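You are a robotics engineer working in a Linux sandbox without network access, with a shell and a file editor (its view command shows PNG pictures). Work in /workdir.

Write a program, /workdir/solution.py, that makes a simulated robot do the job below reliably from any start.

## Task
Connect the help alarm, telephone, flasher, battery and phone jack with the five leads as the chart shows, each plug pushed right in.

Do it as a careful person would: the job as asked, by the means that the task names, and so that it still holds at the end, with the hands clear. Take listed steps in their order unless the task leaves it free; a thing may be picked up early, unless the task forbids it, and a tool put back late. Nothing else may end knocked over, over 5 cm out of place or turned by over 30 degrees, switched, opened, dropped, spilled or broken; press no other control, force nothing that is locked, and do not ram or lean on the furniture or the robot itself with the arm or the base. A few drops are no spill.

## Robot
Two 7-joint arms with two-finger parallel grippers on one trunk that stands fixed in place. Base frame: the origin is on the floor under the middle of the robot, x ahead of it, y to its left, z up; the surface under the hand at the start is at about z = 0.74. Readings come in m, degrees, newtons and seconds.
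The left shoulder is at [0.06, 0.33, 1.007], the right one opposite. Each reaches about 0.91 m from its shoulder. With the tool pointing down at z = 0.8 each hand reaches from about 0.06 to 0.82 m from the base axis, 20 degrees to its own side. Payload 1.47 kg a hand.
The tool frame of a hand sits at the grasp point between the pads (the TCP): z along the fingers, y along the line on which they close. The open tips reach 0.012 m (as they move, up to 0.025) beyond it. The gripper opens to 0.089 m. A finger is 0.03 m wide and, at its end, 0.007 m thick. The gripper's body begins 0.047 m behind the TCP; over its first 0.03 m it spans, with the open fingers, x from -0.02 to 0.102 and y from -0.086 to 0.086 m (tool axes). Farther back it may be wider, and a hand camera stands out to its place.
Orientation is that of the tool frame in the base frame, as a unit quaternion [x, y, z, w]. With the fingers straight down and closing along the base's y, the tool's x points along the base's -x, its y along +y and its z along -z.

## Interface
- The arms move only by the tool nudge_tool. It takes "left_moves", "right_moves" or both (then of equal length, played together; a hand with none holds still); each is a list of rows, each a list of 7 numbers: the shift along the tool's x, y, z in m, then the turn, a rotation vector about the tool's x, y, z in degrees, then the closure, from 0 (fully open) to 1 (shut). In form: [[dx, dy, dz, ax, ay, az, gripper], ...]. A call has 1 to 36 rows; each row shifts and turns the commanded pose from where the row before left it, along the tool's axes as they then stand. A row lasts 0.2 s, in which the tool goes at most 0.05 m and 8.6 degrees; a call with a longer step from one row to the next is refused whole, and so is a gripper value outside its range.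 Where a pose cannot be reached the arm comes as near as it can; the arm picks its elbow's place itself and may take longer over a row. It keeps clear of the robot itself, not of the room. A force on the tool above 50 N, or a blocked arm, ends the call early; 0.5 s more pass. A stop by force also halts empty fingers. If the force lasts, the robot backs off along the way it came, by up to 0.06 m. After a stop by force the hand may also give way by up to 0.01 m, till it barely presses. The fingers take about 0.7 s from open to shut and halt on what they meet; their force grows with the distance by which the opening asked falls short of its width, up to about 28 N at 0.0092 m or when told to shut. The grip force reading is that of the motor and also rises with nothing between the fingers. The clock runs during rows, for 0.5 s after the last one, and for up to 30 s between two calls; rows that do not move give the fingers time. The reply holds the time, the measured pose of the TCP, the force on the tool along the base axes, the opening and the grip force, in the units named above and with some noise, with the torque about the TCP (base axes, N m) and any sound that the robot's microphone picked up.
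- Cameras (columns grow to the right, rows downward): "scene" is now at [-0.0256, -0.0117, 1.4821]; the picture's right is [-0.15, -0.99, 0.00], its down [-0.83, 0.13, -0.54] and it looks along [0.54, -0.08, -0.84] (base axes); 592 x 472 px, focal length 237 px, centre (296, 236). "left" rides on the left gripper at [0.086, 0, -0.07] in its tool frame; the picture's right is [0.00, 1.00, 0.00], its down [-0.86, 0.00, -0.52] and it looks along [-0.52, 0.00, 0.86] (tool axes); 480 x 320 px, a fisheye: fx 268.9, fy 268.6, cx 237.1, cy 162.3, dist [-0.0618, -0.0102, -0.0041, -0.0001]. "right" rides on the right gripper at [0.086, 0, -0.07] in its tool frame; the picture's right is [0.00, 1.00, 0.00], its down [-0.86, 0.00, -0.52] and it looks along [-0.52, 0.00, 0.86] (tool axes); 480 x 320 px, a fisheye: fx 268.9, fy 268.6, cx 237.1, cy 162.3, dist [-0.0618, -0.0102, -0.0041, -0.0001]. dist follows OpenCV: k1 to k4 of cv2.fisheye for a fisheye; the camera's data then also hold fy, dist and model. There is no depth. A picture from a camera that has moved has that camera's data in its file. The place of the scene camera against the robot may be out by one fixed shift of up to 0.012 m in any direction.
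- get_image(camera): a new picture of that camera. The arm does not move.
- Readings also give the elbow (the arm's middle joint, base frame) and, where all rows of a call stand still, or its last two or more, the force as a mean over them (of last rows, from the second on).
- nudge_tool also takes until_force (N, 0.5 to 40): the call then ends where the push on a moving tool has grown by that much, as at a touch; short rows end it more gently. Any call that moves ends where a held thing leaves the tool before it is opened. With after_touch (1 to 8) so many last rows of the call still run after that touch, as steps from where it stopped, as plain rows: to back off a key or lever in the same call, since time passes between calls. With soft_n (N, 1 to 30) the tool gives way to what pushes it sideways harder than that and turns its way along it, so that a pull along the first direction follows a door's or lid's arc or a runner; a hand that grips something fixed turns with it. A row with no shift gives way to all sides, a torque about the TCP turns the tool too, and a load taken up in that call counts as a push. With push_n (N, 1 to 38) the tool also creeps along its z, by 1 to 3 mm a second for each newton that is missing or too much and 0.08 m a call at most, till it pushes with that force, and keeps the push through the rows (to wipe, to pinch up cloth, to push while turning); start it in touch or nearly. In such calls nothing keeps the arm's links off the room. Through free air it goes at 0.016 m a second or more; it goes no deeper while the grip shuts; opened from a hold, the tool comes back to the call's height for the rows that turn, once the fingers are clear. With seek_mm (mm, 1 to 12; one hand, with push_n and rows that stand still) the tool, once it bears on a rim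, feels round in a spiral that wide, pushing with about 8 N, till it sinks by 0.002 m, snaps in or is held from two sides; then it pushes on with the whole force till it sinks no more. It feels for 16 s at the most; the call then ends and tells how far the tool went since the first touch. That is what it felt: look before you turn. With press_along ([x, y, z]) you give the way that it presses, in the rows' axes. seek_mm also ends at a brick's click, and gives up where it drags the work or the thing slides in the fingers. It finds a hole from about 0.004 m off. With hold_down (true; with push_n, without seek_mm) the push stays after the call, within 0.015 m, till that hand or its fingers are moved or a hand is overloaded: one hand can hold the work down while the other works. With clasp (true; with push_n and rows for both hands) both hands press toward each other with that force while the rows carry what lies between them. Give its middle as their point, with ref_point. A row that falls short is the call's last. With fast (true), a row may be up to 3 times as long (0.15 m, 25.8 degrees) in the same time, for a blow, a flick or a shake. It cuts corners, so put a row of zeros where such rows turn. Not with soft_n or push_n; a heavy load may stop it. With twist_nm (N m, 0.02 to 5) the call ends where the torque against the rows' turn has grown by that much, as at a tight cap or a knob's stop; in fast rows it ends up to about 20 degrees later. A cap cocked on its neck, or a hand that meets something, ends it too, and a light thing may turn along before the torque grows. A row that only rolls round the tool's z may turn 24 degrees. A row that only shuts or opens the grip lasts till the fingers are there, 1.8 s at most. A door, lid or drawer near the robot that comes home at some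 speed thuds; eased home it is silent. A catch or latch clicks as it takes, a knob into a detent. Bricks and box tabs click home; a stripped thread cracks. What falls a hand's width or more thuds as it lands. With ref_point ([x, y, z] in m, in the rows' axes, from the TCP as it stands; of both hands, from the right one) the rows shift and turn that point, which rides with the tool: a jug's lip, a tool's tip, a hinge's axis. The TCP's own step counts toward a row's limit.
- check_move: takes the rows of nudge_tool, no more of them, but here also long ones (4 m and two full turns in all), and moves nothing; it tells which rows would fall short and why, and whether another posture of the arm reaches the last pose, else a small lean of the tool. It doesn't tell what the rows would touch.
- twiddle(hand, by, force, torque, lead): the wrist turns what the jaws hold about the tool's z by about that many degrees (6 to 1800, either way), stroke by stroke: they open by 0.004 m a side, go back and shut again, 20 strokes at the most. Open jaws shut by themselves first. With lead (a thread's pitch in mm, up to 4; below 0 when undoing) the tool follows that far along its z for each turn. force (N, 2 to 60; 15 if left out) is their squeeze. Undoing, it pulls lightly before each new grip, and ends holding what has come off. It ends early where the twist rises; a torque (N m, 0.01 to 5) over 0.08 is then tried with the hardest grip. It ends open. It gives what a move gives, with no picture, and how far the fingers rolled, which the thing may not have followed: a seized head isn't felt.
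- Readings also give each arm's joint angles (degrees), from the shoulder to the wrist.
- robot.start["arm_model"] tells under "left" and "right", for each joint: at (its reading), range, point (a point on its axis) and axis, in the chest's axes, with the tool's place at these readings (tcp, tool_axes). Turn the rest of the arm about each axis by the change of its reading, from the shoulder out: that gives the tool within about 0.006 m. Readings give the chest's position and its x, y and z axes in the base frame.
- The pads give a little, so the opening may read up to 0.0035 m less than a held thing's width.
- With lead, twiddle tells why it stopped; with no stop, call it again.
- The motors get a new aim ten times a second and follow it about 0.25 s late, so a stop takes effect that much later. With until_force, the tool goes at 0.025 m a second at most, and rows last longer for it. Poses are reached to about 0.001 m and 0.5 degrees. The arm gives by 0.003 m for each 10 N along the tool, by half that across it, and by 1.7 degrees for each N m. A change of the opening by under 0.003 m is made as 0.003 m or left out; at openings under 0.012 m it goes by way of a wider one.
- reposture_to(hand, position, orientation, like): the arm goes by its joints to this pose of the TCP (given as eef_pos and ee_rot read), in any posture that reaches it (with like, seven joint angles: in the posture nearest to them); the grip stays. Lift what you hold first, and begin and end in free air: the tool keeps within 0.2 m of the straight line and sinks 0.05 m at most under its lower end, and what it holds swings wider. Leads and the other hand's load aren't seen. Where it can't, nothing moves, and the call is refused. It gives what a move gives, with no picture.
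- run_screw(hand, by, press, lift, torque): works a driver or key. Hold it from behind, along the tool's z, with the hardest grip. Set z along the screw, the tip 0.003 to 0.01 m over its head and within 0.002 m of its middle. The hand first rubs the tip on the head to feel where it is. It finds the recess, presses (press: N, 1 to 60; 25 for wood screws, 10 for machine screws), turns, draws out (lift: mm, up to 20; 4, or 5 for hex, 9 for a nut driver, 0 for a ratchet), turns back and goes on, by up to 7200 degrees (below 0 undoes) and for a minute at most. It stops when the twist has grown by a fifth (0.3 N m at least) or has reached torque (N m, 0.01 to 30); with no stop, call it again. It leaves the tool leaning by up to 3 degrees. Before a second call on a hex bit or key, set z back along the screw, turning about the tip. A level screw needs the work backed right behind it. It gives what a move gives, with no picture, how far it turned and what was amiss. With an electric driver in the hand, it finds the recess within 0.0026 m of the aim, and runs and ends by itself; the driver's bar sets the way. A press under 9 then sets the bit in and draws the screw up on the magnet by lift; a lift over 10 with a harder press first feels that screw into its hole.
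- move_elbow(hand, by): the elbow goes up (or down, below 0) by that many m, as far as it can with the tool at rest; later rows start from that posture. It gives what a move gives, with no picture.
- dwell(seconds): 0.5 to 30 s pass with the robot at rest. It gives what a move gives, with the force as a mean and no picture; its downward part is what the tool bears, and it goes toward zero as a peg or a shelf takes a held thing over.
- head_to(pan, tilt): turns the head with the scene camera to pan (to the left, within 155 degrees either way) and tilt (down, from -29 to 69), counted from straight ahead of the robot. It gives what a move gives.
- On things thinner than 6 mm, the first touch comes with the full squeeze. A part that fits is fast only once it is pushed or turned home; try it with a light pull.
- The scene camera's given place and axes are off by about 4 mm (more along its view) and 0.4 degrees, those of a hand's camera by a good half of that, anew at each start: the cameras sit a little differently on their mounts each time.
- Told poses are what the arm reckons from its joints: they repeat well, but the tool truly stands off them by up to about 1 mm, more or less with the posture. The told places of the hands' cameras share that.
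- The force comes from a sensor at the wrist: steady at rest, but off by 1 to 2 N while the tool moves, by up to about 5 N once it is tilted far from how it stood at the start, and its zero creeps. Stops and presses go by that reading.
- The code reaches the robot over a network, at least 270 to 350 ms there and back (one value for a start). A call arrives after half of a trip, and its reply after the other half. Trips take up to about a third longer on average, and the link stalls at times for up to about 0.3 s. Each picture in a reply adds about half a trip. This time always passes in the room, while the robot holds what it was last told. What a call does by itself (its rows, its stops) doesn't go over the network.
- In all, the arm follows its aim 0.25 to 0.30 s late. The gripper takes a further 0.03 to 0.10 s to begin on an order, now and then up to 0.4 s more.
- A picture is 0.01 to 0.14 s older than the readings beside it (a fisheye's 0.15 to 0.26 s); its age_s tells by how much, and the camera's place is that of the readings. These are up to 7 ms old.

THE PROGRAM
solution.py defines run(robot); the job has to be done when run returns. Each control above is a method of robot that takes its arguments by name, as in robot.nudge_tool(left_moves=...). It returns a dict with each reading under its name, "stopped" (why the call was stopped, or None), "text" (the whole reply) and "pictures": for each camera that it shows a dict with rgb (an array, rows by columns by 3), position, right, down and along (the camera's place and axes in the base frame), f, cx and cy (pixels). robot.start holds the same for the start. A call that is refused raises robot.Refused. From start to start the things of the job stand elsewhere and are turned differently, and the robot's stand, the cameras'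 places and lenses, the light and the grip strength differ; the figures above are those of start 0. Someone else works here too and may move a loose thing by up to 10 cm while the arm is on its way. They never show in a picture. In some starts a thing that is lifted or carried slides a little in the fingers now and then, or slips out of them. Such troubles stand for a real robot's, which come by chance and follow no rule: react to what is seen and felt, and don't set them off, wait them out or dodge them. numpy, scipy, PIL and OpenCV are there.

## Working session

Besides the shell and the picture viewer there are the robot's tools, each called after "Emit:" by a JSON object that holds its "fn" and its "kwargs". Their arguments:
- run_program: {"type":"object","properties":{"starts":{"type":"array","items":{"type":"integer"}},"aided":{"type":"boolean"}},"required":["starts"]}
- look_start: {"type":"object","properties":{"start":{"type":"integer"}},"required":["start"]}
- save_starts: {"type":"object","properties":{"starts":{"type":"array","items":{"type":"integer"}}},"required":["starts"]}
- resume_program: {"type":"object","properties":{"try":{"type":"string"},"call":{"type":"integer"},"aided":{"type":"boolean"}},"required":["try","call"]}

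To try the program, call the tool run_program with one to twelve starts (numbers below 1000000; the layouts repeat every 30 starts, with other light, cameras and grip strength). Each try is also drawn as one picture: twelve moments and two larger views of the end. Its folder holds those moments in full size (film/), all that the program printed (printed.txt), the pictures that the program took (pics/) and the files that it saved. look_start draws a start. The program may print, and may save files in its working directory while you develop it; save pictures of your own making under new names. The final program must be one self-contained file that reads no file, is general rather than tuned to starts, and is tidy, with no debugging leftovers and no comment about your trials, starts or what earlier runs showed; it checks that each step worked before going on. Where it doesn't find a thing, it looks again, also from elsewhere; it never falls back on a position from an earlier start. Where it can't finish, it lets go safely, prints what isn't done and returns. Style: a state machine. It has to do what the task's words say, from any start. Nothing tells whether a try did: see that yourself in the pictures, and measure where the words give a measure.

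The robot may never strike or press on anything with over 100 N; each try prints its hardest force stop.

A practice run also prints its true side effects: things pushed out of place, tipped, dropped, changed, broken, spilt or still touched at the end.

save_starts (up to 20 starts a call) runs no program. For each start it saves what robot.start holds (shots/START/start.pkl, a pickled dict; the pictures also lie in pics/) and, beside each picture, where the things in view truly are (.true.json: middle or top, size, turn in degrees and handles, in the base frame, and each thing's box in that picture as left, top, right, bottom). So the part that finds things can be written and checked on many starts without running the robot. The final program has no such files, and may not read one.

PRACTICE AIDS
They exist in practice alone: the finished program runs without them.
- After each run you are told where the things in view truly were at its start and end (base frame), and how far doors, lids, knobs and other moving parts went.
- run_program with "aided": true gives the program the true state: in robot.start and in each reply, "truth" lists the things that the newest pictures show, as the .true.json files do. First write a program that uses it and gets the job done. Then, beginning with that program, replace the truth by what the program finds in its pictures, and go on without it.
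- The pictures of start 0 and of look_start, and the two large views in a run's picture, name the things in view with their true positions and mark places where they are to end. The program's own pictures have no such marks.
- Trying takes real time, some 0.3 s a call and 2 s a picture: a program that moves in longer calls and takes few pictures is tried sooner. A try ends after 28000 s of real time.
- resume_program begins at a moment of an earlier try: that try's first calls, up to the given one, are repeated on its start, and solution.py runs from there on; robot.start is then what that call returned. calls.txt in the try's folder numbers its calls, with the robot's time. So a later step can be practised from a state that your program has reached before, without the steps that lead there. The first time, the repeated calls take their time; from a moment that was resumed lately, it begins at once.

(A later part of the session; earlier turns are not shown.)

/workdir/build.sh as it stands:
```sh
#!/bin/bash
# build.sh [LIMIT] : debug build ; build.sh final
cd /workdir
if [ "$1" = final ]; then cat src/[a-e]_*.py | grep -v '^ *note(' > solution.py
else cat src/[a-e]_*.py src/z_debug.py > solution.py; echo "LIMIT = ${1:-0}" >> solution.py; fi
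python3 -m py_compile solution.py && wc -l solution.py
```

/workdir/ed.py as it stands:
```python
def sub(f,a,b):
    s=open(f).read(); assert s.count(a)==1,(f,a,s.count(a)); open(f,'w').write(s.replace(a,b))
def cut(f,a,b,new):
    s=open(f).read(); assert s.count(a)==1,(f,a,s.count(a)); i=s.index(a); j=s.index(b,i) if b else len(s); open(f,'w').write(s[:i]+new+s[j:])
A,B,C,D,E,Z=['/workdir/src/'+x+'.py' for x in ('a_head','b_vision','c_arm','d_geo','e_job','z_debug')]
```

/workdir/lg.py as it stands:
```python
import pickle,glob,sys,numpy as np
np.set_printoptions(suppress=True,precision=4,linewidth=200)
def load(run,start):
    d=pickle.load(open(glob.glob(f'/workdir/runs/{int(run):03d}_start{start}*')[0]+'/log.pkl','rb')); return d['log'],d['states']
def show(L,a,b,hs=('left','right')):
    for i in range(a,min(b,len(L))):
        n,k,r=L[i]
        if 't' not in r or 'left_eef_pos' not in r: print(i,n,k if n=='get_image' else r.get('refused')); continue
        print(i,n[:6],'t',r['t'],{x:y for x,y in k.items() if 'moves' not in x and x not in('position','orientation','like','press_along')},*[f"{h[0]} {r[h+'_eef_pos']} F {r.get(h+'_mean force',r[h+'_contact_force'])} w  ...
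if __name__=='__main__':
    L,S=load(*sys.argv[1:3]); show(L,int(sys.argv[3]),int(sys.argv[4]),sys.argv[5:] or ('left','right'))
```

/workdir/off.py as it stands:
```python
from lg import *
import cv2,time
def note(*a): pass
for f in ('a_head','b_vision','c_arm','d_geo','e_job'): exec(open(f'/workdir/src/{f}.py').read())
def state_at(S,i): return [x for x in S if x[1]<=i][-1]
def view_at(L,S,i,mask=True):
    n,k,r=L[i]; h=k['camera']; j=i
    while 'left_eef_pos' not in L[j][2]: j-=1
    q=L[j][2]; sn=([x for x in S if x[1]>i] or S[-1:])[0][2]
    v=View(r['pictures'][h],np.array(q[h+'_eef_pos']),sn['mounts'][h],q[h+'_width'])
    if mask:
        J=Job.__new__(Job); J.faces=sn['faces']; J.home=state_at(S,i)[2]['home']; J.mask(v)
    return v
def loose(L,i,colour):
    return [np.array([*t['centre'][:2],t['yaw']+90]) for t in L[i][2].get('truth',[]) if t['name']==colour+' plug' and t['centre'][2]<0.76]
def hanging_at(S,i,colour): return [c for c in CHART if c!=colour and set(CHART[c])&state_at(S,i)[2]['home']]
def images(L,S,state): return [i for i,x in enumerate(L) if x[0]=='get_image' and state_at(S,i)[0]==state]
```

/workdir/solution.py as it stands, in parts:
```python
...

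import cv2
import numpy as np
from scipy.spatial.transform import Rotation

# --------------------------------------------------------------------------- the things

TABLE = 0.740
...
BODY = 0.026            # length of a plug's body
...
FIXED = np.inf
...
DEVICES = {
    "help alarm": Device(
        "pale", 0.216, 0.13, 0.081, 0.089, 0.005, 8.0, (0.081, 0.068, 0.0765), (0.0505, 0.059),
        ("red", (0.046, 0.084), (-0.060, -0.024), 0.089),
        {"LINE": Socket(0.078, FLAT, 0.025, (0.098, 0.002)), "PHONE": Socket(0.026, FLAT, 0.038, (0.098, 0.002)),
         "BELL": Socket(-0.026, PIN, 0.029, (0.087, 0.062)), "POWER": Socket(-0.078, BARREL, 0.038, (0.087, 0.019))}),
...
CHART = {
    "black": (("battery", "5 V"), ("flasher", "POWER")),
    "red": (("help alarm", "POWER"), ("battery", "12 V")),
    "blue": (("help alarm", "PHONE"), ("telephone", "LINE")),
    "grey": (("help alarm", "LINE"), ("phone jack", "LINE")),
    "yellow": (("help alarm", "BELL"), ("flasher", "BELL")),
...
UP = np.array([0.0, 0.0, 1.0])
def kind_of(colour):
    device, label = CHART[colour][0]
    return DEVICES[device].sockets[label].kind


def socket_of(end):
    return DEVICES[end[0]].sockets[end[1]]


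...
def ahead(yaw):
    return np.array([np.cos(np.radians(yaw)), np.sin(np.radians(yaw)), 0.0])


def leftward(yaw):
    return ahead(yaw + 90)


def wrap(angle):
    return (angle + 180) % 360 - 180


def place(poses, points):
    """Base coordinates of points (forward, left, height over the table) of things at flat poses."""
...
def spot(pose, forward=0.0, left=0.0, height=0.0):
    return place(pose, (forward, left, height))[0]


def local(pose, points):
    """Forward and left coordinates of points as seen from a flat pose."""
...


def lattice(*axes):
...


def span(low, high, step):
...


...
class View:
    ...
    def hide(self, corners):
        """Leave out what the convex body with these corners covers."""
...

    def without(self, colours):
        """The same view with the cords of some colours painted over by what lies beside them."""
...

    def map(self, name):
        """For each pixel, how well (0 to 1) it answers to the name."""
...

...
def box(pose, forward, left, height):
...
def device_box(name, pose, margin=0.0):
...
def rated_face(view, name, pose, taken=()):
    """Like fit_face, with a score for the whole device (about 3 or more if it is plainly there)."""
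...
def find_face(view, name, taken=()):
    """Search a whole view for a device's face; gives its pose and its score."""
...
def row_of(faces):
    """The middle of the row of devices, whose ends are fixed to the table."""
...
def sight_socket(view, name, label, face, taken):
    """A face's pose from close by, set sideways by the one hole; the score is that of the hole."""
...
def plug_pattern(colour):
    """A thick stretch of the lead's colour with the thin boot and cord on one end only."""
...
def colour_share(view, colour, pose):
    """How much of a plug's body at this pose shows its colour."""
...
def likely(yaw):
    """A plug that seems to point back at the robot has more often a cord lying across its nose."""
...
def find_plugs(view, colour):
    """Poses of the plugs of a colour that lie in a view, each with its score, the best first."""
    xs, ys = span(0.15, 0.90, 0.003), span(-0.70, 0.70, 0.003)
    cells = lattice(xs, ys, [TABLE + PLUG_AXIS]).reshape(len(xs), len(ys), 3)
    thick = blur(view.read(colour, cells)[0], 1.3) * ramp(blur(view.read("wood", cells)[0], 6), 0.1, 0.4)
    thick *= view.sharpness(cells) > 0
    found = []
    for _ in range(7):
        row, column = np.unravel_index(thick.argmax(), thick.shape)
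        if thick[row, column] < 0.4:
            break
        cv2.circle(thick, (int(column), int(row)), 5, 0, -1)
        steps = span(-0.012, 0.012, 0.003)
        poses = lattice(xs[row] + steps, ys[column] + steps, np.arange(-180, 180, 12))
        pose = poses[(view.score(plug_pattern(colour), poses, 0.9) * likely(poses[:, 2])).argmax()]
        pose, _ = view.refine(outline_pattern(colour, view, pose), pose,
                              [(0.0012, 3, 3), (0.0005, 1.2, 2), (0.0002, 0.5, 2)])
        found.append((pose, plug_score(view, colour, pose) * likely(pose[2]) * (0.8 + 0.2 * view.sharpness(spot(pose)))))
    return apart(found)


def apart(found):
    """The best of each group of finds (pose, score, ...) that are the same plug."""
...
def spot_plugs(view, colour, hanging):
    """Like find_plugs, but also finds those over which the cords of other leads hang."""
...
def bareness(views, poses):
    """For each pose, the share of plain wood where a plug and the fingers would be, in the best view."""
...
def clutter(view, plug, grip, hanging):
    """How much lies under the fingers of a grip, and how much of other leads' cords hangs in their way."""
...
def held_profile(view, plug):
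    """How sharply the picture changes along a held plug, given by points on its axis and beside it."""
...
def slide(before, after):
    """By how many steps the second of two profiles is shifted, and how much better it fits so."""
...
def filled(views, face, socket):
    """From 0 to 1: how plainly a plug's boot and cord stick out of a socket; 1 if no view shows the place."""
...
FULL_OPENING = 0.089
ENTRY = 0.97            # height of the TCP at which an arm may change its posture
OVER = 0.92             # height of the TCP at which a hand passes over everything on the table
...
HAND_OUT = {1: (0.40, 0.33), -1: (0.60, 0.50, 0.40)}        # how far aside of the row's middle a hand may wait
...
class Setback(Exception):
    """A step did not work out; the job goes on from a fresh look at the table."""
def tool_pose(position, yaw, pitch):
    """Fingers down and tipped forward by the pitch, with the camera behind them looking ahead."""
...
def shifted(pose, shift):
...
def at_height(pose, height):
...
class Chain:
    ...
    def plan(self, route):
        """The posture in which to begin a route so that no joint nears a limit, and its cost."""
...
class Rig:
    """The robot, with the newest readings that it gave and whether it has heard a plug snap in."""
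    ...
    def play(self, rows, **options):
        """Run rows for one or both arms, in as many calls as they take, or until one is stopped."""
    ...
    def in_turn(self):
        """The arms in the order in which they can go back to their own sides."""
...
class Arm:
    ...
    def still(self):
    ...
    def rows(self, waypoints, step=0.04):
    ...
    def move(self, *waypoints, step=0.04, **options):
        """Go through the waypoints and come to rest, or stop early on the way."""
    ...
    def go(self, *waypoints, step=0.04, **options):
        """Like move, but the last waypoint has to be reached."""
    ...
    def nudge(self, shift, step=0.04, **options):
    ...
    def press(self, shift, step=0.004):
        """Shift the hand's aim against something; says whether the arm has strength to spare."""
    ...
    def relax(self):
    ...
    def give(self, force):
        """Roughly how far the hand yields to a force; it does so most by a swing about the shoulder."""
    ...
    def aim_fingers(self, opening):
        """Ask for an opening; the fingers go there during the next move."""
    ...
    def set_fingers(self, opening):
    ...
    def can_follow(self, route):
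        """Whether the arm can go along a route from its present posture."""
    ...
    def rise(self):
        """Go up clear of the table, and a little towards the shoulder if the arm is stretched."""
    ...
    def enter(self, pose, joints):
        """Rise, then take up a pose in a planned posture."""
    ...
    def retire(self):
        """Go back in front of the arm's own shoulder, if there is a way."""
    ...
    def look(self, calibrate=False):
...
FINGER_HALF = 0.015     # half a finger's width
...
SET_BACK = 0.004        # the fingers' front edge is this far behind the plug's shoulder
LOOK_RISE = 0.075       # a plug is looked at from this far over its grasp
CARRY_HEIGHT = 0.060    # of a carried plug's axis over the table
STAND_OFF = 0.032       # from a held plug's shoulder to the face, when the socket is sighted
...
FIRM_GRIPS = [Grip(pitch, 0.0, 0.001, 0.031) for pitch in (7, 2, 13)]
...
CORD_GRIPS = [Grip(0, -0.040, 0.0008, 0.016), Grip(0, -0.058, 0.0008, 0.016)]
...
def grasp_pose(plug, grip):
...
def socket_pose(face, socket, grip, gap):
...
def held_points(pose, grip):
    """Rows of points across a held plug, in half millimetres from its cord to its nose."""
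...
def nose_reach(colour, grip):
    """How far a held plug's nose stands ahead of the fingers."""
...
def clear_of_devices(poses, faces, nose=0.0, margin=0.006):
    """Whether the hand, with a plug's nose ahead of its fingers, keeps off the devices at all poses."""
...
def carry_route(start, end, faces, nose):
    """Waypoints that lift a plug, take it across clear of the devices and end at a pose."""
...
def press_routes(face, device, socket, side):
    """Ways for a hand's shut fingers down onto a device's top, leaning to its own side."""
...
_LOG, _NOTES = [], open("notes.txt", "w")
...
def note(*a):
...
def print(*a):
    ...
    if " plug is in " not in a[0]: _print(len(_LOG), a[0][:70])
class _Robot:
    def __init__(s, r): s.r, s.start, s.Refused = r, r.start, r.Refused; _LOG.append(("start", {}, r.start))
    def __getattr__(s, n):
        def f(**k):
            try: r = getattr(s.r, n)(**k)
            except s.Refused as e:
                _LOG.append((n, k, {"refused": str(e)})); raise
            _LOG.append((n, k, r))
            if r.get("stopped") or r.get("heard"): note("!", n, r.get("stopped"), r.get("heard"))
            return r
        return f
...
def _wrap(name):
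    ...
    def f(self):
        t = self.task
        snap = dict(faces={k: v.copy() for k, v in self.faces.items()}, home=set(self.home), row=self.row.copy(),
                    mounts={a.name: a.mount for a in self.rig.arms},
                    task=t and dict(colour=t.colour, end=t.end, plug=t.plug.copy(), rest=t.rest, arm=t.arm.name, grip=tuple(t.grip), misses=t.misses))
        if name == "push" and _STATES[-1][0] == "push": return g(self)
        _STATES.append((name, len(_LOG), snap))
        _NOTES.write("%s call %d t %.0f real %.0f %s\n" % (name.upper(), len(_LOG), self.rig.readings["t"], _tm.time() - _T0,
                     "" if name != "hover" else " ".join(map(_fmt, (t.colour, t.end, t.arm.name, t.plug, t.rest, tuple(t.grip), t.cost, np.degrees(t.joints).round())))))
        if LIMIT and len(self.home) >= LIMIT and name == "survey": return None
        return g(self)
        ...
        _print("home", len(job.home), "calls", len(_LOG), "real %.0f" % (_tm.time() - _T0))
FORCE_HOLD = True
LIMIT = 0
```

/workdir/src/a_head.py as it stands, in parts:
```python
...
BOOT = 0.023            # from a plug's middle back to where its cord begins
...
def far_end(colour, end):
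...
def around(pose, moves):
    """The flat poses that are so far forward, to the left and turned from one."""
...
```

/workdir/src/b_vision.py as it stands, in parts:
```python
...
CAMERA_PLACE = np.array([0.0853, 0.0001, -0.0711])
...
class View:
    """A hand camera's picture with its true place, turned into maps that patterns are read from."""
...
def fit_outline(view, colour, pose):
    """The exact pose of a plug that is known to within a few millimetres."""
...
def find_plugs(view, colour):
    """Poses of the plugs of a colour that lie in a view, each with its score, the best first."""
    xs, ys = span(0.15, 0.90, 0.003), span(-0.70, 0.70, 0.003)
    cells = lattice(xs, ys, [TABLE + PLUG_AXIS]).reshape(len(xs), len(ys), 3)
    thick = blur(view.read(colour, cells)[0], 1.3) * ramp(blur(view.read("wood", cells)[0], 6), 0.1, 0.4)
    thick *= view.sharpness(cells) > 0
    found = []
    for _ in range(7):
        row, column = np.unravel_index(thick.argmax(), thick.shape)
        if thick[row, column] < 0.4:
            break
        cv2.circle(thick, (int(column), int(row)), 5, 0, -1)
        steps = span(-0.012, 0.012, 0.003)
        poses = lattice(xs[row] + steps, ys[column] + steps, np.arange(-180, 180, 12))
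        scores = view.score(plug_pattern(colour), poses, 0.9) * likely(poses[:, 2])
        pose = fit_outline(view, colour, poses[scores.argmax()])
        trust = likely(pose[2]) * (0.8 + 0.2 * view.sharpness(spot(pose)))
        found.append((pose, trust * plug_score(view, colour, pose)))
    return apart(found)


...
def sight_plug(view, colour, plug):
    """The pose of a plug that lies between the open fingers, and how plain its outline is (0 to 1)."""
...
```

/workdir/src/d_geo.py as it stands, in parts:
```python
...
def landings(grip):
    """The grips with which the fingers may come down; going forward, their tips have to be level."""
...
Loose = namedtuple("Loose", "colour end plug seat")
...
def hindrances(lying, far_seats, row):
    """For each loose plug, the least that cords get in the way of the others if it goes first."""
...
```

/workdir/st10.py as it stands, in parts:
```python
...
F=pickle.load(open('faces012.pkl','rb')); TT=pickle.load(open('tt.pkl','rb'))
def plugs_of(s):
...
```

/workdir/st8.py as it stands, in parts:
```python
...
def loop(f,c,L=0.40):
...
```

```bash
cd /workdir; cat > src/e_job.py <<'E'


# --------------------------------------------------------------------------- the job

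PLAIN_FACE = 2.9        # scores from which a face, a plug, its outline and a socket's hole count as found
PLAIN_PLUG = 0.62
PLAIN_OUTLINE = 0.75
PLAIN_HOLE = 0.45
GUARD = 4.0             # N at which a move near the things is stopped
HOLD_FORCE = 23.0       # N with which a device is held down
TRIES = 12              # setbacks and detours after which a plug is given up

# Where the hands look from: forward and to the side of the row's middle, and the height.
VIEWPOINTS = [(-0.17, 0.19, 0.26), (-0.22, 0.29, 0.26), (-0.12, 0.13, 0.24), (-0.27, 0.16, 0.28)]
# Where the nose is tried (left, up) after it has met the socket's rim so many times.
SEARCH = np.array([(0, 0), (0, 1.5), (0, -1.5), (1.5, 0), (-1.5, 0)]) / 1000


class State(Enum):
    SURVEY = auto()     # find the devices and the loose plugs, and check the seated ones
    CHOOSE = auto()     # the next plug, its hand and its way
    HOVER = auto()      # look at the plug from close by
    DETOUR = auto()     # it is hemmed in; plan to draw it out first
    LAND = auto()       # bring the open fingers down round it
    PICK = auto()
    CARRY = auto()
    LAY = auto()        # put the plug down at a better place
    ALIGN = auto()      # sight the socket through the fingers
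    HOLD = auto()       # the other hand holds the device down
    PUSH = auto()       # one short step into the socket
    BACK_OFF = auto()   # the nose has missed the hole
    REGRIP = auto()     # the plug is stuck part of the way in
    SEAT = auto()       # it has snapped in; push it against its stop
    RELEASE = auto()
    RECOVER = auto()    # after a setback: put down what is held and clear the hands
    FINISH = auto()


@dataclass
class Task:
    """One plug's move: into the socket at one end of its lead, or first to a resting place."""
    colour: str
    end: tuple
    plug: np.ndarray
    seat: np.ndarray
    rest: np.ndarray
    hold: np.ndarray                # the pose that the grip refers to; on a bent cord it is not the plug's
    grip: Grip
    arm: Arm
    joints: np.ndarray
    cost: float
    landing: Grip = None            # how the fingers come down
    held: bool = False
    raised: float = 0.0             # how much higher than planned the hand took the plug
    profile: np.ndarray = None      # how the plug then looked between the fingers
    mouth: Pose = None              # the hand's pose with the nose at the socket's mouth
    zero: np.ndarray = None         # the force reading before the nose touches
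    touch: float = np.inf           # how deep the nose was when it was first felt
    peak: float = 0.0               # the hardest push before the snap
    misses: int = 0
    regrips: int = 0
    helped: bool = False

    @property
    def kind(self):
        return kind_of(self.colour)

    @property
    def device(self):
        return DEVICES[self.end[0]]

    @property
    def loose(self):
        return Loose(self.colour, self.end, self.plug, self.seat)


class Job:
    def __init__(self, robot):
        self.rig = Rig(robot)
        self.row = np.array([0.63, 0.0, 0.0])       # the middle of the devices' fronts; straight ahead at first
        self.faces, self.plugs, self.views = {}, {}, []
        self.pushed = set()                         # the sockets into which a plug has been pushed
        self.home = set()                           # those in which it is still seen
        self.doubtful = set()                       # those in which it was not heard to snap in
        self.tries = Counter()                      # for each socket, and for each hand and grip used for it
        self.able = {}                              # for each socket, the arms that may fill it
        self.task = self.helper = None

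    def run(self):
        state = State.SURVEY
        while state is not None:
            try:
                state = getattr(self, state.name.lower())()
            except Setback as setback:
                print(f"{state.name}: {setback}")
                self.count_try()
                if state is State.FINISH:
                    break
                state = State.RECOVER if self.tries[None] < TRIES / 2 else State.FINISH
        self.report()

    def count_try(self):
        task = self.task
        used = {task.arm, task.grip, task.landing} if task else ()
        self.tries.update([task and task.end] + [(task.end, means) for means in used])

    def open_ends(self, colour):
        return [end for end in CHART[colour] if end not in self.home]

    def ends_to_do(self, colour):
        return [end for end in self.open_ends(colour) if self.tries[end] < TRIES]

    def taken(self, name):
        return [label for device, label in self.home if device == name]

    def hanging(self, colour):
        """The other leads whose cords hang from sockets."""
        return [other for other in CHART if other != colour and len(self.open_ends(other)) < 2]

    def seat_at(self, end):
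        face = self.faces[end[0]]
        return np.array([*spot(face, -BODY / 2, socket_of(end).side)[:2], face[2]])

    # ---- SURVEY

    def survey(self):
        self.task, self.views, self.able, lost = None, [], {}, list(DEVICES)
        for viewpoint in VIEWPOINTS:
            fronts, overhead = self.look_round(*viewpoint)
            self.views += fronts + overhead
            for name in DEVICES:
                if name in lost and self.locate_device(name, fronts):
                    lost.remove(name)
                for view in fronts if name not in lost else []:
                    view.hide(device_box(name, self.faces[name]))
            if not lost:
                self.row = self.rig.left.chain.row = self.rig.right.chain.row = row_of(self.faces)
                self.locate_plugs()
                seen = [len(self.plugs[c]) == len(self.open_ends(c)) for c in CHART if self.ends_to_do(c)]
                if all(seen) or (any(seen) and viewpoint != VIEWPOINTS[0]):
                    break
        if lost:
            raise Setback(f"the {lost[0]} was not found")
        return State.CHOOSE

    def look_round(self, forward, side, height):
        """Both hands look at the devices' fronts and then straight down at the table."""
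        poses = {}
        for arm in self.rig.in_turn():
            own = [tool_pose(spot(self.row, forward, arm.side * side, height), self.row[2], pitch) for pitch in (20, 0)]
            arm.rise()
            arm.aim_fingers(FULL_OPENING)
            if not (arm.can_follow(own) and np.linalg.norm(arm.pose.position - own[0].position) < 0.05):
                joints, cost = arm.chain.plan(own)
                if np.isinf(cost):
                    continue
                arm.enter(own[0], joints)
            poses[arm] = own
        views = [], []
        for turn in range(2 if poses else 0):
            self.rig.play({arm: arm.rows([own[turn]]) + [arm.still()] * 3 for arm, own in poses.items()})
            views[turn].extend(arm.look(calibrate=not self.home and turn == 0) for arm in poses)
        return views

    def locate_device(self, name, views):
        """Fit a device where it last stood, or else search for it; says whether its place is known."""
        def best(finds):
            return max(finds, key=lambda find: find[1], default=(None, 0))

        taken, known = self.taken(name), name in self.faces
        face, score = best(rated_face(view, name, self.faces[name], taken) for view in views if known)
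        note("face", name, face, score)
        if score < PLAIN_FACE and known and DEVICES[name].friction == FIXED:
            return True
        if score < PLAIN_FACE:
            found = best(find_face(view, name, taken) for view in views)
            note("face", name, *found)
            if found[1] >= PLAIN_FACE:
                face, score = found
            elif score < 0.85 * PLAIN_FACE:
                return False
        self.faces[name] = face
        return True

    def mask(self, view):
        """A view with the devices and the plugs in them left out."""
        view = copy(view)
        view.seen = view.seen.copy()
        for name, face in self.faces.items():
            view.hide(device_box(name, face, 0.002))
        for end in self.home:
            view.hide(box(self.seat_at(end), [-BOOT, BODY / 2], [-0.009, 0.009], [0.028, 0.044]))
        return view

    def locate_plugs(self):
        self.home = {end for end in self.pushed if filled(self.views, self.faces[end[0]], socket_of(end)) > 0.3}
        note("gone" if self.home != self.pushed else "face", self.pushed - self.home)
        finds = [(pose, score, colour) for view in map(self.mask, self.views) for colour in CHART
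                 if self.open_ends(colour) for pose, score in spot_plugs(view, colour, self.hanging(colour))]
        finds = [find for find in apart(finds) if find[1] >= PLAIN_PLUG]
        note("plugs", finds)
        self.plugs = {colour: [pose for pose, _, own in finds if own == colour][:len(self.open_ends(colour))]
                      for colour in CHART}

    # ---- CHOOSE, DETOUR

    def choose(self):
        for loose in self.in_order():
            grips = sorted(FIRM_GRIPS, key=lambda grip: self.tries[loose.end, grip] // 3)
            firm = [(loose.plug, grip) for grip in grips]
            self.task = self.plan_move(loose, None, firm) or self.plan_relay(loose, firm + self.light_holds(loose))
            if self.task:
                return State.HOVER
            print(f"CHOOSE: no way is seen for the {loose.colour} plug")
            self.tries[loose.end] += 2
        to_do = [end for colour in CHART for end in self.ends_to_do(colour)]
        self.tries.update(3 * to_do)
        return State.SURVEY if to_do else State.FINISH

    def detour(self):
        task = self.plan_relay(self.task.loose, self.light_holds(self.task.loose))
        if not task:
            raise Setback(f"the {self.task.colour} plug cannot be drawn out")
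        self.task = task
        return State.HOVER

    def loose_plugs(self, colour):
        """A lead's left plug belongs in its left socket, so that the cord gets no loop."""
        def leftness(pose):
            return local(self.row, pose)[1]

        plugs = sorted(self.plugs[colour], key=leftness)
        first = leftness(plugs[0]) if len(plugs) == 1 else -1.0
        ends = sorted(self.open_ends(colour), key=lambda end: abs(leftness(self.seat_at(end)) - first))
        return [Loose(colour, end, plug, self.seat_at(end)) for plug, end in zip(plugs, ends)]

    def in_order(self):
        """The loose plugs, first the one that hinders the others least; troublesome ones wait."""
        lying = [loose for colour in CHART for loose in self.loose_plugs(colour) if self.tries[loose.end] < TRIES]
        far_seats = [self.seat_at(far_end(loose.colour, loose.end)) for loose in lying]
        costs = [harm + 0.1 * np.linalg.norm(loose.plug[:2] - loose.seat[:2]) + 3 * (self.tries[loose.end] // 6)
                 + len(self.open_ends(loose.colour)) - len(self.plugs[loose.colour])
                 for loose, harm in zip(lying, hindrances(lying, far_seats, self.row))]
        note("order", [(lying[k].colour, lying[k].end[0][:3], costs[k]) for k in np.argsort(costs)])
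        return [lying[k] for k in np.argsort(costs)]

    def light_holds(self, loose):
        """The holds on a plug's boot and cord, from the nearest of the views that show most of them."""
        views = sorted(self.views, key=lambda view: np.linalg.norm(view.position - spot(loose.plug)))
        return max((light_holds(view, loose.colour, loose.plug) for view in views), key=len)

    def ways_to_hold(self, helper, end):
        """The routes, each with its first posture, by which a hand can hold down the device of a socket."""
        for route in press_routes(self.faces[end[0]], DEVICES[end[0]], socket_of(end), helper.side):
            joints, cost = helper.chain.plan(route)
            if np.isfinite(cost):
                yield route, joints

    def arms_for(self, end):
        """The arms that may fill a socket: if it can be had, the other hand has a way to hold the device."""
        if end not in self.able:
            self.able[end] = [arm for arm in self.rig.arms if any(self.ways_to_hold(self.rig.other(arm), end))]
        return self.able[end] if self.able[end] and self.tries[end] < 8 else self.rig.arms

    def is_clear(self, hold, grip):
        """Whether the hand comes down clear of the devices and of the plugs that stick out of them."""
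        fingers = spot(hold, BODY / 2 - SET_BACK + grip.along - FINGER_HALF)
        return clear_of_devices([grasp_pose(hold, grip)], self.faces, margin=0.003) and all(
            (np.abs(local(self.seat_at(end), fingers) + (0.012, 0)) > (0.042, 0.034)).any() for end in self.home)

    def goal_pose(self, end, rest, grip, gap=STAND_OFF):
        return socket_pose(self.faces[end[0]], socket_of(end), grip, gap) if rest is None else grasp_pose(rest, grip)

    def whole_route(self, loose, rest, hold, grip):
        """The hand's way down to a plug and on to its goal, if it keeps off the devices."""
        if not self.is_clear(hold, grip):
            return None
        start = grasp_pose(hold, grip)
        way = carry_route(start, self.goal_pose(loose.end, rest, grip), self.faces, nose_reach(loose.colour, grip))
        return way and [start, *way, self.goal_pose(loose.end, rest, grip, -0.01)]

    def plan_move(self, loose, rest, holds):
        """The easiest way to take a plug to its socket or to a resting place, if there is one."""
        arms = self.arms_for(loose.end) if rest is None else self.rig.arms
        for hold in holds:
            route = self.whole_route(loose, rest, *hold)
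            if route:
                side = local(self.row, (route[0].position + route[-1].position) / 2)[1]
                route.insert(0, at_height(route[0], ENTRY))
                task = min((Task(*loose, rest, *hold, arm, *arm.chain.plan(route)) for arm in arms),
                           key=lambda task: task.cost - 4 * task.arm.side * side + self.tries[task.end, task.arm] // 3)
                if np.isfinite(task.cost):
                    return task
        return None

    def resting_places(self, loose):
        """Places within a lead's reach: first bare ones near the plug and its socket, not across its mate."""
        moves = lattice(span(-0.18, -0.06, 0.015), span(-0.20, 0.20, 0.02), [-28, 0, 28])
        rests, far = around(loose.seat, moves), far_end(loose.colour, loose.end)
        bare = bareness(self.views, rests)
        cost = np.linalg.norm(rests[:, :2] - loose.plug[:2], axis=1) + 1.3 * np.hypot(moves[:, 0], moves[:, 1]) \
            + 0.002 * np.abs(moves[:, 2]) + 8 * np.maximum(0.99 - bare, 0)
        usable = (bare > 0.85) & (np.abs(local(self.row, rests)) < (0.21, 0.42)).all(1)
        way = np.sign(local(self.seat_at(far), loose.seat)[1])
        mates = [self.seat_at(far)] if far in self.home else \
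            [mate for mate in self.plugs[loose.colour] if np.linalg.norm(mate[:2] - loose.plug[:2]) > 0.03]
        for mate in mates:
            cost += 0.3 * (way * (local(self.row, rests)[:, 1] - local(self.row, mate)[1]) < 0.03)
            usable &= np.linalg.norm(rests[:, :2] - mate[:2], axis=1) < 0.27
        return rests[usable][np.argsort(cost[usable])]

    def plan_relay(self, loose, holds):
        """A move to a bare place from which the plug can be taken to its socket in one go."""
        def leads_on(plug, grips):
            return self.plan_move(loose, None, [(plug, grip) for grip in grips])

        holds = [hold for hold in holds if self.is_clear(*hold)
                 and any(np.isfinite(arm.chain.plan([grasp_pose(*hold)])[1]) for arm in self.rig.arms)]
        rests = self.resting_places(loose)[self.tries[loose.end]:] if holds else []
        for rest in [*rests[:30], *rests[30::5]]:
            if leads_on(rest, FIRM_GRIPS[:1]) and all(leads_on(rest + (0, 0, turn), FIRM_GRIPS) for turn in (-7, 7)):
                task = self.plan_move(loose, rest, holds)
                if task:
                    return task
        return None

    # ---- HOVER, LAND, PICK, CARRY, LAY

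    def make_room(self, arm, points):
        """Take the other hand aside if it is near any of the points."""
        other = self.rig.other(arm)
        needed = max(other.side * local(self.row, point)[1] for point in points) + 0.25
        if other.side * local(self.row, other.pose.position)[1] < needed - 0.01:
            for side, forward in lattice(np.minimum(needed, HAND_OUT[other.side]), [-0.17, -0.12, -0.22, -0.05]):
                pose = tool_pose(spot(self.row, forward, other.side * side, 0.28), self.row[2], 0)
                joints, cost = other.chain.plan([pose])
                if np.isfinite(cost):
                    other.enter(pose, joints)
                    return

    def hover(self):
        task, arm = self.task, self.task.arm
        grasp = grasp_pose(task.hold, task.grip)
        self.make_room(arm, [grasp.position, self.goal_pose(task.end, task.rest, task.grip).position])
        arm.enter(at_height(grasp, ENTRY), task.joints)
        arm.aim_fingers(LOOK_OPENING)
        arm.go(at_height(grasp, OVER - 0.02))
        for _ in range(3):
            arm.go(shifted(grasp_pose(task.hold, task.grip), LOOK_RISE * UP), until_force=GUARD)
            view = self.mask(arm.look())
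            change = self.find_again(view) - task.plug
            task.plug += change
            note("hover", change)
            if np.linalg.norm(change[:2]) < 0.008 and abs(wrap(change[2])) < 10:
                break
        self.views.append(view)
        view.hide(box(task.plug, [BODY / 2, 0.030], [-0.008, 0.008], [0.001, 0.012]))
        if task.grip in FIRM_GRIPS:
            return State.LAND if self.choose_landing(view) else State.DETOUR
        self.choose_light_hold(view)
        return State.LAND

    def find_again(self, view):
        """The plug's pose in a close view, if it still lies where it was seen."""
        task, hanging = self.task, self.hanging(self.task.colour)
        for pose, score in spot_plugs(view, task.colour, hanging):
            if score >= PLAIN_PLUG - 0.1 and np.linalg.norm(pose[:2] - task.plug[:2]) < 0.025 \
                    and abs(wrap(pose[2] - task.plug[2])) < 30:
                return pose
        pose = fit_outline(view.without(hanging), task.colour, task.plug)
        note("hover share", colour_share(view, task.colour, pose))
        if colour_share(view, task.colour, pose) < 0.5:
            raise Setback(f"the {task.colour} plug is no longer where it was seen")
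        return pose

    def choose_landing(self, view):
        """Settle on the barest place for the fingers to come down; says whether there is one."""
        task = self.task
        mess = {grip: clutter(view, task.hold, grip, self.hanging(task.colour)) for grip in landings(task.grip)}
        note("landings", [int(area) for area in mess.values()])
        for grip in sorted(mess, key=lambda grip: mess[grip] + max(500 * grip.along, -1200 * grip.along)
                           + 8 * self.tries[task.end, grip]):
            if mess[grip] < 20 + 1.5 * self.tries[task.end] ** 2 and self.is_clear(task.hold, grip) \
                    and task.arm.can_follow([grasp_pose(task.hold, grip)]):
                task.landing = grip
                return True
        return False

    def choose_light_hold(self, view):
        """Settle on the part of the boot or the cord that is least hemmed in."""
        task, hanging = self.task, self.hanging(self.task.colour)
        holds = sorted(light_holds(view, task.colour, task.plug), key=lambda hold: clutter(view, *hold, hanging)
                       - 500 * hold[1].along + 40 * self.tries[task.end, hold[1]])
        note("holds", [(hold[1].along, int(clutter(view, *hold, hanging))) for hold in holds])
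        for hold, grip in holds:
            route = self.whole_route(task.loose, task.rest, hold, grip)
            if route and task.arm.can_follow(route):
                task.hold, task.grip, task.landing = hold, grip, grip
                return
        raise Setback(f"the {task.colour} plug is out of reach")

    def land(self):
        task, arm = self.task, self.task.arm
        down = grasp_pose(task.hold, task.landing)
        arm.aim_fingers(task.landing.opening)
        arm.go(shifted(down, LOOK_RISE * UP), shifted(down, 0.015 * UP), step=0.005, until_force=GUARD + 1)
        arm.move(down, step=0.0025, until_force=GUARD)
        raised = arm.pose.position[2] - down.position[2]
        note("land", tuple(task.landing), raised)
        if raised > 0.002:
            raise Setback(f"something lies beside the {task.colour} plug")
        if task.landing.opening < task.grip.opening:
            arm.set_fingers(task.grip.opening)
        if task.landing != task.grip:
            way = [grasp_pose(task.hold, grip) for grip in (task.landing._replace(along=0.0), task.grip)]
            arm.go(*(shifted(pose, (raised + 0.0003) * UP) for pose in way), step=0.004, until_force=GUARD + 1)
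        return State.PICK

    def pick(self):
        task, arm = self.task, self.task.arm
        if task.grip in FIRM_GRIPS:
            self.centre_fingers()
        task.raised = arm.pose.position[2] - grasp_pose(task.hold, task.grip).position[2]
        arm.set_fingers(0)
        note("grip", arm.opening, task.raised)
        self.check_grip()
        task.held = True
        if task.rest is None:
            task.profile = held_profile(arm.look(), held_points(arm.pose, task.grip))
        return State.CARRY

    def centre_fingers(self):
        """Move the open fingers along the plug until its body is seen to lie between them."""
        task, arm = self.task, self.task.arm
        for _ in range(3):
            view = arm.look()
            plug, score = sight_plug(view, task.colour, task.hold)
            shift = local(task.hold, plug)[0] * ahead(task.hold[2])
            note("centre", 1000 * local(task.hold, plug), plug[2] - task.hold[2], score, colour_share(view, task.colour, plug))
            if score < PLAIN_OUTLINE or np.linalg.norm(shift) < 0.003:
                return
            task.hold += shift
            arm.go(shifted(arm.pose, shift), step=0.004, until_force=GUARD + 1)
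        raise Setback(f"the {task.colour} plug does not stay between the fingers")

    def check_grip(self):
        task, opening = self.task, self.task.arm.opening
        least = task.kind.width - 0.0012 if task.grip in FIRM_GRIPS else 0.0012
        most = 0.0055 if task.grip in CORD_GRIPS else task.kind.width + 0.0012
        if not least < opening < most:
            task.held &= opening > 0.0012
            raise Setback(f"the fingers do not hold the {task.colour} plug alone ({opening:.4f} m)")

    def carry(self):
        """Draw the plug back from under any cord that lies on its nose, then take it to its goal."""
        task, arm = self.task, self.task.arm
        lifted, back = shifted(arm.pose, 0.005 * UP), np.clip(0.022 - task.landing.along, 0.022, 0.040)
        arm.move(lifted, shifted(lifted, -back * ahead(task.hold[2])), until_force=GUARD)
        goal = shifted(self.goal_pose(task.end, task.rest, task.grip), task.raised * UP)
        route = carry_route(arm.pose, goal, self.faces, nose_reach(task.colour, task.grip))
        if route is None:
            raise Setback("there is no way past the devices")
        arm.go(*(route if task.rest is None else route[:-1]), until_force=GUARD)
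        self.check_grip()
        return State.ALIGN if task.rest is None else State.LAY

    def lay(self):
        self.put_down()
        self.count_try()
        return State.SURVEY

    def put_down(self):
        task, arm = self.task, self.task.arm
        down = at_height(arm.pose, grasp_pose(task.hold, task.grip).position[2] + task.raised + 0.001)
        if not arm.move(shifted(down, 0.012 * UP), until_force=GUARD)["stopped"]:
            arm.move(down, step=0.0025, until_force=GUARD - 1)
        self.let_go(0.044)

    def let_go(self, opening):
        arm = self.task.arm
        arm.set_fingers(max(opening, arm.opening))
        self.task.held = False
        arm.nudge(0.06 * UP, step=0.02)

    # ---- ALIGN, HOLD, PUSH, BACK_OFF, REGRIP, SEAT, RELEASE

    def sighting_pose(self, gap=STAND_OFF):
        task = self.task
        left, up = SEARCH[task.misses]
        return shifted(self.goal_pose(task.end, None, task.grip, gap),
                       left * leftward(self.faces[task.end[0]][2]) + (up + task.raised + 0.0004) * UP)

    def align(self):
        task, arm, name = self.task, self.task.arm, self.task.end[0]
        for _ in range(4):
            view = arm.look()
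            face, score = sight_socket(view, name, task.end[1], self.faces[name], self.taken(name))
            note("align", face - self.faces[name], score, slide(task.profile, held_profile(view, held_points(arm.pose, task.grip))))
            if score < PLAIN_HOLE:
                raise Setback(f"{task.end[1]} of the {name} is no longer where it was seen")
            self.faces[name] = face
            if np.linalg.norm(self.sighting_pose().position - arm.pose.position) < 0.004:
                break
            arm.go(self.sighting_pose(), until_force=GUARD)
        self.check_grip()
        steps, gain = slide(task.profile, held_profile(view, held_points(arm.pose, task.grip)))
        if abs(steps) >= 3 and gain > 0.07 and self.tries[task.end] < TRIES / 2:
            raise Setback(f"the {task.colour} plug has slid in the fingers")
        if task.device.holds and not task.helped:
            return State.HOLD
        task.mouth, task.zero, task.touch, task.peak = self.sighting_pose(task.kind.nose), arm.force, np.inf, 0.0
        arm.go(self.sighting_pose(task.kind.nose + 0.003), step=0.006)
        self.rig.snapped = False
        return State.PUSH

    def hold(self):
        task, helper = self.task, self.rig.other(self.task.arm)
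        task.helped = True
        for route, joints in islice(self.ways_to_hold(helper, task.end), 0, 12, 2):
            with suppress(Setback):
                if self.press_down(helper, route, joints):
                    return State.ALIGN
            note("! hold failed")
            self.lift_helper()
        print(f"HOLD: the {helper.name} hand found no hold on the {task.end[0]}")
        return State.ALIGN

    def press_down(self, helper, route, joints):
        """The finger tips press straight down on a device, and draw it a little towards the plug."""
        helper.enter(route[0], joints)
        self.helper = helper
        helper.aim_fingers(0)
        helper.go(route[1], shifted(route[2], 0.005 * UP), step=0.025)
        zero, wanted = helper.force, HOLD_FORCE * UP + 4 * self.socket_axes()[0]
        helper.press(-0.008 * UP, step=0.0014)
        for _ in range(6):
            missing = wanted - (helper.force - zero)
            note("hold", helper.force - zero, 1000 * (helper.pose.position - route[2].position), 1000 * helper.strain)
            if np.linalg.norm(missing) < 4 or np.linalg.norm(helper.pose.position - route[2].position) > 0.012:
                break
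            if not helper.press(-0.8 * helper.give(missing), step=0.005):
                break
        return (helper.force - zero)[2] > 0.7 * HOLD_FORCE

    def lift_helper(self):
        if self.helper:
            helper, self.helper = self.helper, None
            helper.relax()
            over = shifted(helper.pose, 0.05 * UP)
            helper.move(over, at_height(shifted(over, -0.09 * over.axes[:, 2]), ENTRY))

    def socket_axes(self):
        yaw = self.faces[self.task.end[0]][2]
        return np.array([ahead(yaw), leftward(yaw), UP])

    def load(self):
        """How hard the plug is pushed in, is pushed to the left by its socket, and bears down."""
        return self.socket_axes() @ (self.task.arm.force - self.task.zero) * (-1, 1, 1)

    def offset(self):
        """How far the nose is past the socket's mouth, to the left of it and over it."""
        return self.socket_axes() @ (self.task.arm.pose.position - self.task.mouth.position)

    def step_in(self):
        """Push a little further and give way sideways; bear down on a device that is not held and might slide."""
        task, (push, side, down), offset = self.task, self.load(), self.offset()
        note("push", *(1000 * offset), push, side, down, self.rig.snapped)
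        if offset[0] < 0 and push < 1:
            return task.arm.press(((0.002, 0, 0) - offset) @ self.socket_axes(), step=0.002)
        wanted = push + (11 if offset[0] > task.kind.nose + 0.003 else 6) - task.device.friction
        most = 0 if self.helper or offset[0] < 0.002 or push < 2.5 else 16 if task.kind.keyed else 5
        step = (0.002 if offset[0] < 0.003 or push > 30 else 0.003, 0.00015 * side,
                np.clip(0.00035 * (down - np.clip(wanted, 0, most)), -0.0025, 0.001))
        return task.arm.press(step @ self.socket_axes())

    def push(self):
        task, (push, _, down), (depth, _, height) = self.task, self.load(), self.offset()
        if self.rig.snapped:
            return State.SEAT
        task.peak = max(task.peak, push)
        task.touch = min(task.touch, depth if push > 1.5 else np.inf)
        on_rim = (push > 7 and depth < 0.002) or (push > 14 and depth < task.touch + 0.001)
        if on_rim or (depth > 0.010 and task.peak < 1.5):
            return State.BACK_OFF
        if height < -0.003:
            return State.REGRIP if down > 3 else State.BACK_OFF
        hardest = 32 + 3 * task.regrips if task.regrips or depth < 0.006 else 21 if task.kind.keyed else 26
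        if (push < hardest and depth < task.kind.nose + 0.008 and self.step_in()) or self.rig.snapped:
            return State.PUSH
        return State.REGRIP if depth > 0.006 else State.BACK_OFF

    def back_off(self):
        task, (depth, _, _) = self.task, self.offset()
        note("push", *(1000 * self.offset()), *self.load(), False)
        task.arm.relax()
        task.arm.nudge(-(STAND_OFF - task.kind.nose + depth) * self.socket_axes()[0], step=0.006)
        if depth > 0.005 or task.misses + 1 == len(SEARCH):
            raise Setback(f"the {task.colour} plug did not find its socket")
        task.misses += 1
        return State.ALIGN

    def regrip(self):
        """Let the plug set itself straight in the socket, and take it anew."""
        task, arm, inward = self.task, self.task.arm, self.socket_axes()[0]
        note("push", *(1000 * self.offset()), *self.load(), False)
        arm.relax()
        task.regrips += 1
        if task.regrips == 3:
            return State.RELEASE
        arm.set_fingers(arm.opening + 0.008)
        task.held = False
        arm.move(at_height(shifted(arm.pose, -0.002 * inward), task.mouth.position[2]))
        task.mouth, task.zero, task.touch = shifted(arm.pose, -(task.kind.nose - 0.003) * inward), arm.force, 0.0
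        arm.set_fingers(0)
        self.check_grip()
        task.held = True
        return State.PUSH

    def seat(self):
        start = depth = self.offset()[0]
        while self.step_in() and depth + 0.0007 < self.offset()[0] < start + 0.0035:
            depth = self.offset()[0]
            if self.load()[0] > self.task.peak + 4:
                break
        note("push", *(1000 * self.offset()), *self.load(), True)
        self.task.arm.relax()
        return State.RELEASE

    def release(self):
        task = self.task
        self.pushed.add(task.end)
        self.doubtful = self.doubtful - {task.end} if self.rig.snapped else self.doubtful | {task.end}
        self.let_go(0.026)
        self.lift_helper()
        print(f"the {task.colour} plug is in {task.end[1]} of the {task.end[0]}")
        return State.SURVEY

    # ---- RECOVER, FINISH

    def recover(self):
        task = self.task
        try:
            self.lift_helper()
            if not task:
                for arm in self.rig.in_turn():
                    arm.retire()
            elif task.held:
                self.carry_back()
                self.put_down()
            elif task.arm.pose.position[2] < TABLE + 0.08:
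                self.let_go(min(0.031, task.arm.opening + 0.014))
        finally:
            self.task = None
        return State.SURVEY

    def carry_back(self):
        """Take the held plug over a bare place, or else over where it lay."""
        task = self.task
        for rest in [*self.resting_places(task.loose)[:60], task.hold]:
            goal = grasp_pose(rest, task.grip)
            route = carry_route(task.arm.pose, goal, self.faces, nose_reach(task.colour, task.grip))
            if route and task.arm.can_follow(route):
                task.arm.move(*route[:-1], until_force=GUARD + 1)
                return

    def finish(self):
        for arm in self.rig.arms:
            arm.rise()

    def report(self):
        for colour, ends in CHART.items():
            for end in ends:
                if end not in self.home:
                    print(f"not done: the {colour} lead is not in {end[1]} of the {end[0]}")
                elif end in self.doubtful:
                    print(f"in doubt: the {colour} plug did not snap into {end[1]} of the {end[0]}")


def run(robot):
    Job(robot).run()
E
python3 - <<'E'
from ed import *
sub(D,"CARRY_HEIGHT =","LOOK_OPENING = 0.055    # with the fingers this far open\nCARRY_HEIGHT =")
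sub(B,'''        scores = view.score(plug_pattern(colour), poses, 0.9) * likely(poses[:, 2])
''','''        scores = view.score(plug_pattern(colour) + own_cord, poses, 0.9) * likely(poses[:, 2])
''')
sub(B,'''    found = []
    for _ in range(7):''','''    found, own_cord = [], [(f"{colour} tint", lattice(span(-0.040, -0.028, 0.003), [0], [0.004]), 0.12)]
    for _ in range(7):''')
sub(Z,"FORCE_HOLD = True\n","")
sub(Z,"            _LOG.append((n, k, r))\n","            _LOG.append((n, k, _pack(r)))\n")
sub(Z,'''_LOG.append(("start", {}, r.start))''','''_LOG.append(("start", {}, _pack(r.start)))''')
sub(Z,'''{"refused": str(e)})); raise''','''{"refused": str(e)})); note("! refused", n, str(e)[:150]); raise''')
sub(Z,"class _Robot:",'''def _pack(r):
    enc = lambda im: cv2.imencode(".jpg", im[..., ::-1], [cv2.IMWRITE_JPEG_QUALITY, 94, cv2.IMWRITE_JPEG_SAMPLING_FACTOR, cv2.IMWRITE_JPEG_SAMPLING_FACTOR_444])[1].tobytes()
    return {**r, "pictures": {c: {**p, "rgb": enc(p["rgb"])} for c, p in (r.get("pictures") or {}).items()}}
class _Robot:''')
sub(Z,"plug=t.plug.copy(),","plug=t.plug.copy(), hold=t.hold.copy(), landing=t.landing and tuple(t.landing),")
sub('lg.py',"; return d['log'],d['states']","""
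    import cv2
    for n,k,r in d['log']:
        for p in (r.get('pictures') or {}).values():
            if isinstance(p['rgb'],bytes): p['rgb']=cv2.imdecode(np.frombuffer(p['rgb'],np.uint8),1)[...,::-1].copy()
    return d['log'],d['states']""")
E
./build.sh 0; python3 -c "import cv2; print(cv2.__version__, cv2.IMWRITE_JPEG_SAMPLING_FACTOR_444)"; python3 -m pyflakes solution.py 2>&1 | head; cat st1.py | head -20
```

```text
1782 solution.py
4.12.0 1118481
python3.13: No module named pyflakes
from ev2 import *
exec(open('src/c_arm.py').read())
import lib
print(np.abs(tool_pose([0,0,0],20,7).axes-lib.tool_R(20,7)).max())
st=pickle.load(open('shots/0/start.pkl','rb'))
CH={h:Chain(st['arm_model'][h],np.array(st['chest position']),s) for h,s in (('left',1),('right',-1))}
if __name__=='__main__':
  for h in CH:
    p=tool_pose([.55,.33*CH[h].side,1.0],0,7); t0=time.time(); Q=CH[h].postures(p); pos,ax,J,el=CH[h].forward(Q); print(time.time()-t0)
    for i in (0,3,4,11,12,23,24): print(np.degrees(Q[i]),el[i]*1000,(pos[i]-p.position)*1000)
```

```bash
cd /workdir; python3 - <<'E'
from ed import *
cut(E,"                if state is State.FINISH:\n","        self.report()",'''                hopeless = state is State.RECOVER or self.tries[None] >= TRIES / 2
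                state = None if state is State.FINISH else State.FINISH if hopeless else State.RECOVER
''')
cut(E,"        try:\n            self.lift_helper()","        return State.SURVEY",'''        self.lift_helper()
        if not task:
            for arm in self.rig.in_turn():
                arm.retire()
        elif task.held:
            self.carry_back()
            self.put_down()
        elif task.arm.pose.position[2] < TABLE + 0.08:
            self.let_go(min(0.031, task.arm.opening + 0.014))
''')
sub(E,"        self.pushed.add(task.end)\n","        self.pushed.add(task.end)\n        self.home.add(task.end)\n")
E
cat > st12.py <<'E'
from st10 import *
import off, types
for s in (31,32,33,34,35,36,41,49,51,56,57,58):
    L=pickle.load(open(f'runs/009_start{s}/log.pkl','rb')); V=[]
    for n,k,r in L:
        if 'left_eef_pos' in r: last=r
        if n=='get_image' and k['camera']!='scene': h=k['camera']; V.append(View(r['pictures'][h],np.array(last[h+'_eef_pos']),CAMERA_PLACE,0.089))
    J=Job(types.SimpleNamespace(start=L[0][2])); t0=time.time()
    vp=lambda: ''.join('%d'%min(9,c) if c<99 else '-' for f,sd,h in VIEWPOINTS for a in J.rig.arms for c in [a.chain.plan([tool_pose(spot(J.row,f,a.side*sd,h),J.row[2],p) for p in (20,0)])[1]])
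    v0=vp(); J.faces=F[s]; J.row=J.rig.left.chain.row=J.rig.right.chain.row=row_of(J.faces); J.views=V; J.plugs=plugs_of(s); out=[]
    while len(J.home)<10:
        st=J.choose(); t=J.task
        if st!=State.HOVER: out.append('FAIL'); break
        out.append({'black':'k'}.get(t.colour,t.colour[0])+t.end[1][:2]+':'+t.arm.name[0].upper()+('' if t.grip==FIRM_GRIPS[0] else '(%d,%d)'%(t.grip.pitch,t.grip.along*1000))+('' if t.rest is None else '>')+('!' if t.device.holds and not J.able.get(t.end) else ''))
        J.home.add(t.end); J.plugs[t.colour]=[p for p in J.plugs[t.colour] if p is not t.plug]
    print(s%30,v0 if s==31 else '',vp(),' '.join(out),''.join(e[1][:2]+''.join(a.name[0] for a in v)+' ' for e,v in J.able.items() if len(v)==1),'%.0fs'%(time.time()-t0))
E
python3 st12.py
```

```text
1 00000000 00000000 gLI:L k5 :R r12:R rPO:R kPO:R yBE:R yBE:R bPH:L gLI:L(2,0)> bLI:L  7s
2  00000000 gLI:L yBE:R k5 :R r12:R rPO:R bPH:L(2,0) bLI:L gLI:L kPO:R yBE:R  2s
3  00000000 gLI:L yBE:R kPO:R k5 :R r12:R rPO:R yBE:R bPH:L bLI:L gLI:L  2s
4  00000000 yBE:R gLI:L kPO:R r12:R yBE:R k5 :R rPO:R bPH:L bLI:L> gLI:L  13s
5  00000000 gLI:L yBE:R r12:R yBE:R kPO:R k5 :R rPO:R bPH:L bLI:L gLI:L(2,0)  2s
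6  00000000 bLI:L yBE:R(2,0) kPO:R k5 :R r12:R rPO:R bPH:L gLI:L gLI:L yBE:R  2s
11  00000000 yBE:R kPO:R k5 :R r12:R yBE:L rPO:L gLI:L bPH:L gLI:L(2,0) bLI:L  2s
19  00000000 yBE:R k5 :R kPO:R r12:R yBE:R rPO:R gLI:L gLI:L bPH:L bLI:L  2s
21  00000000 k5 :R r12:R rPO:R gLI:L yBE:R yBE:R kPO:R bPH:L(13,0) bLI:L gLI:L  2s
26  00000000 yBE:R kPO:R k5 :R gLI:R(2,0)> bLI:L gLI:L r12:R rPO:L bPH:L yBE:R  3s
27  00000000 yBE:R kPO:R k5 :R r12:R gLI:L rPO:L yBE:R bPH:L> bLI:L(2,0) gLI:L  3s
28  00000000 gLI:L r12:R yBE:R kPO:R(13,0) k5 :R rPO:R yBE:R(0,-48)> bPH:L bLI:L gLI:L  4s
```

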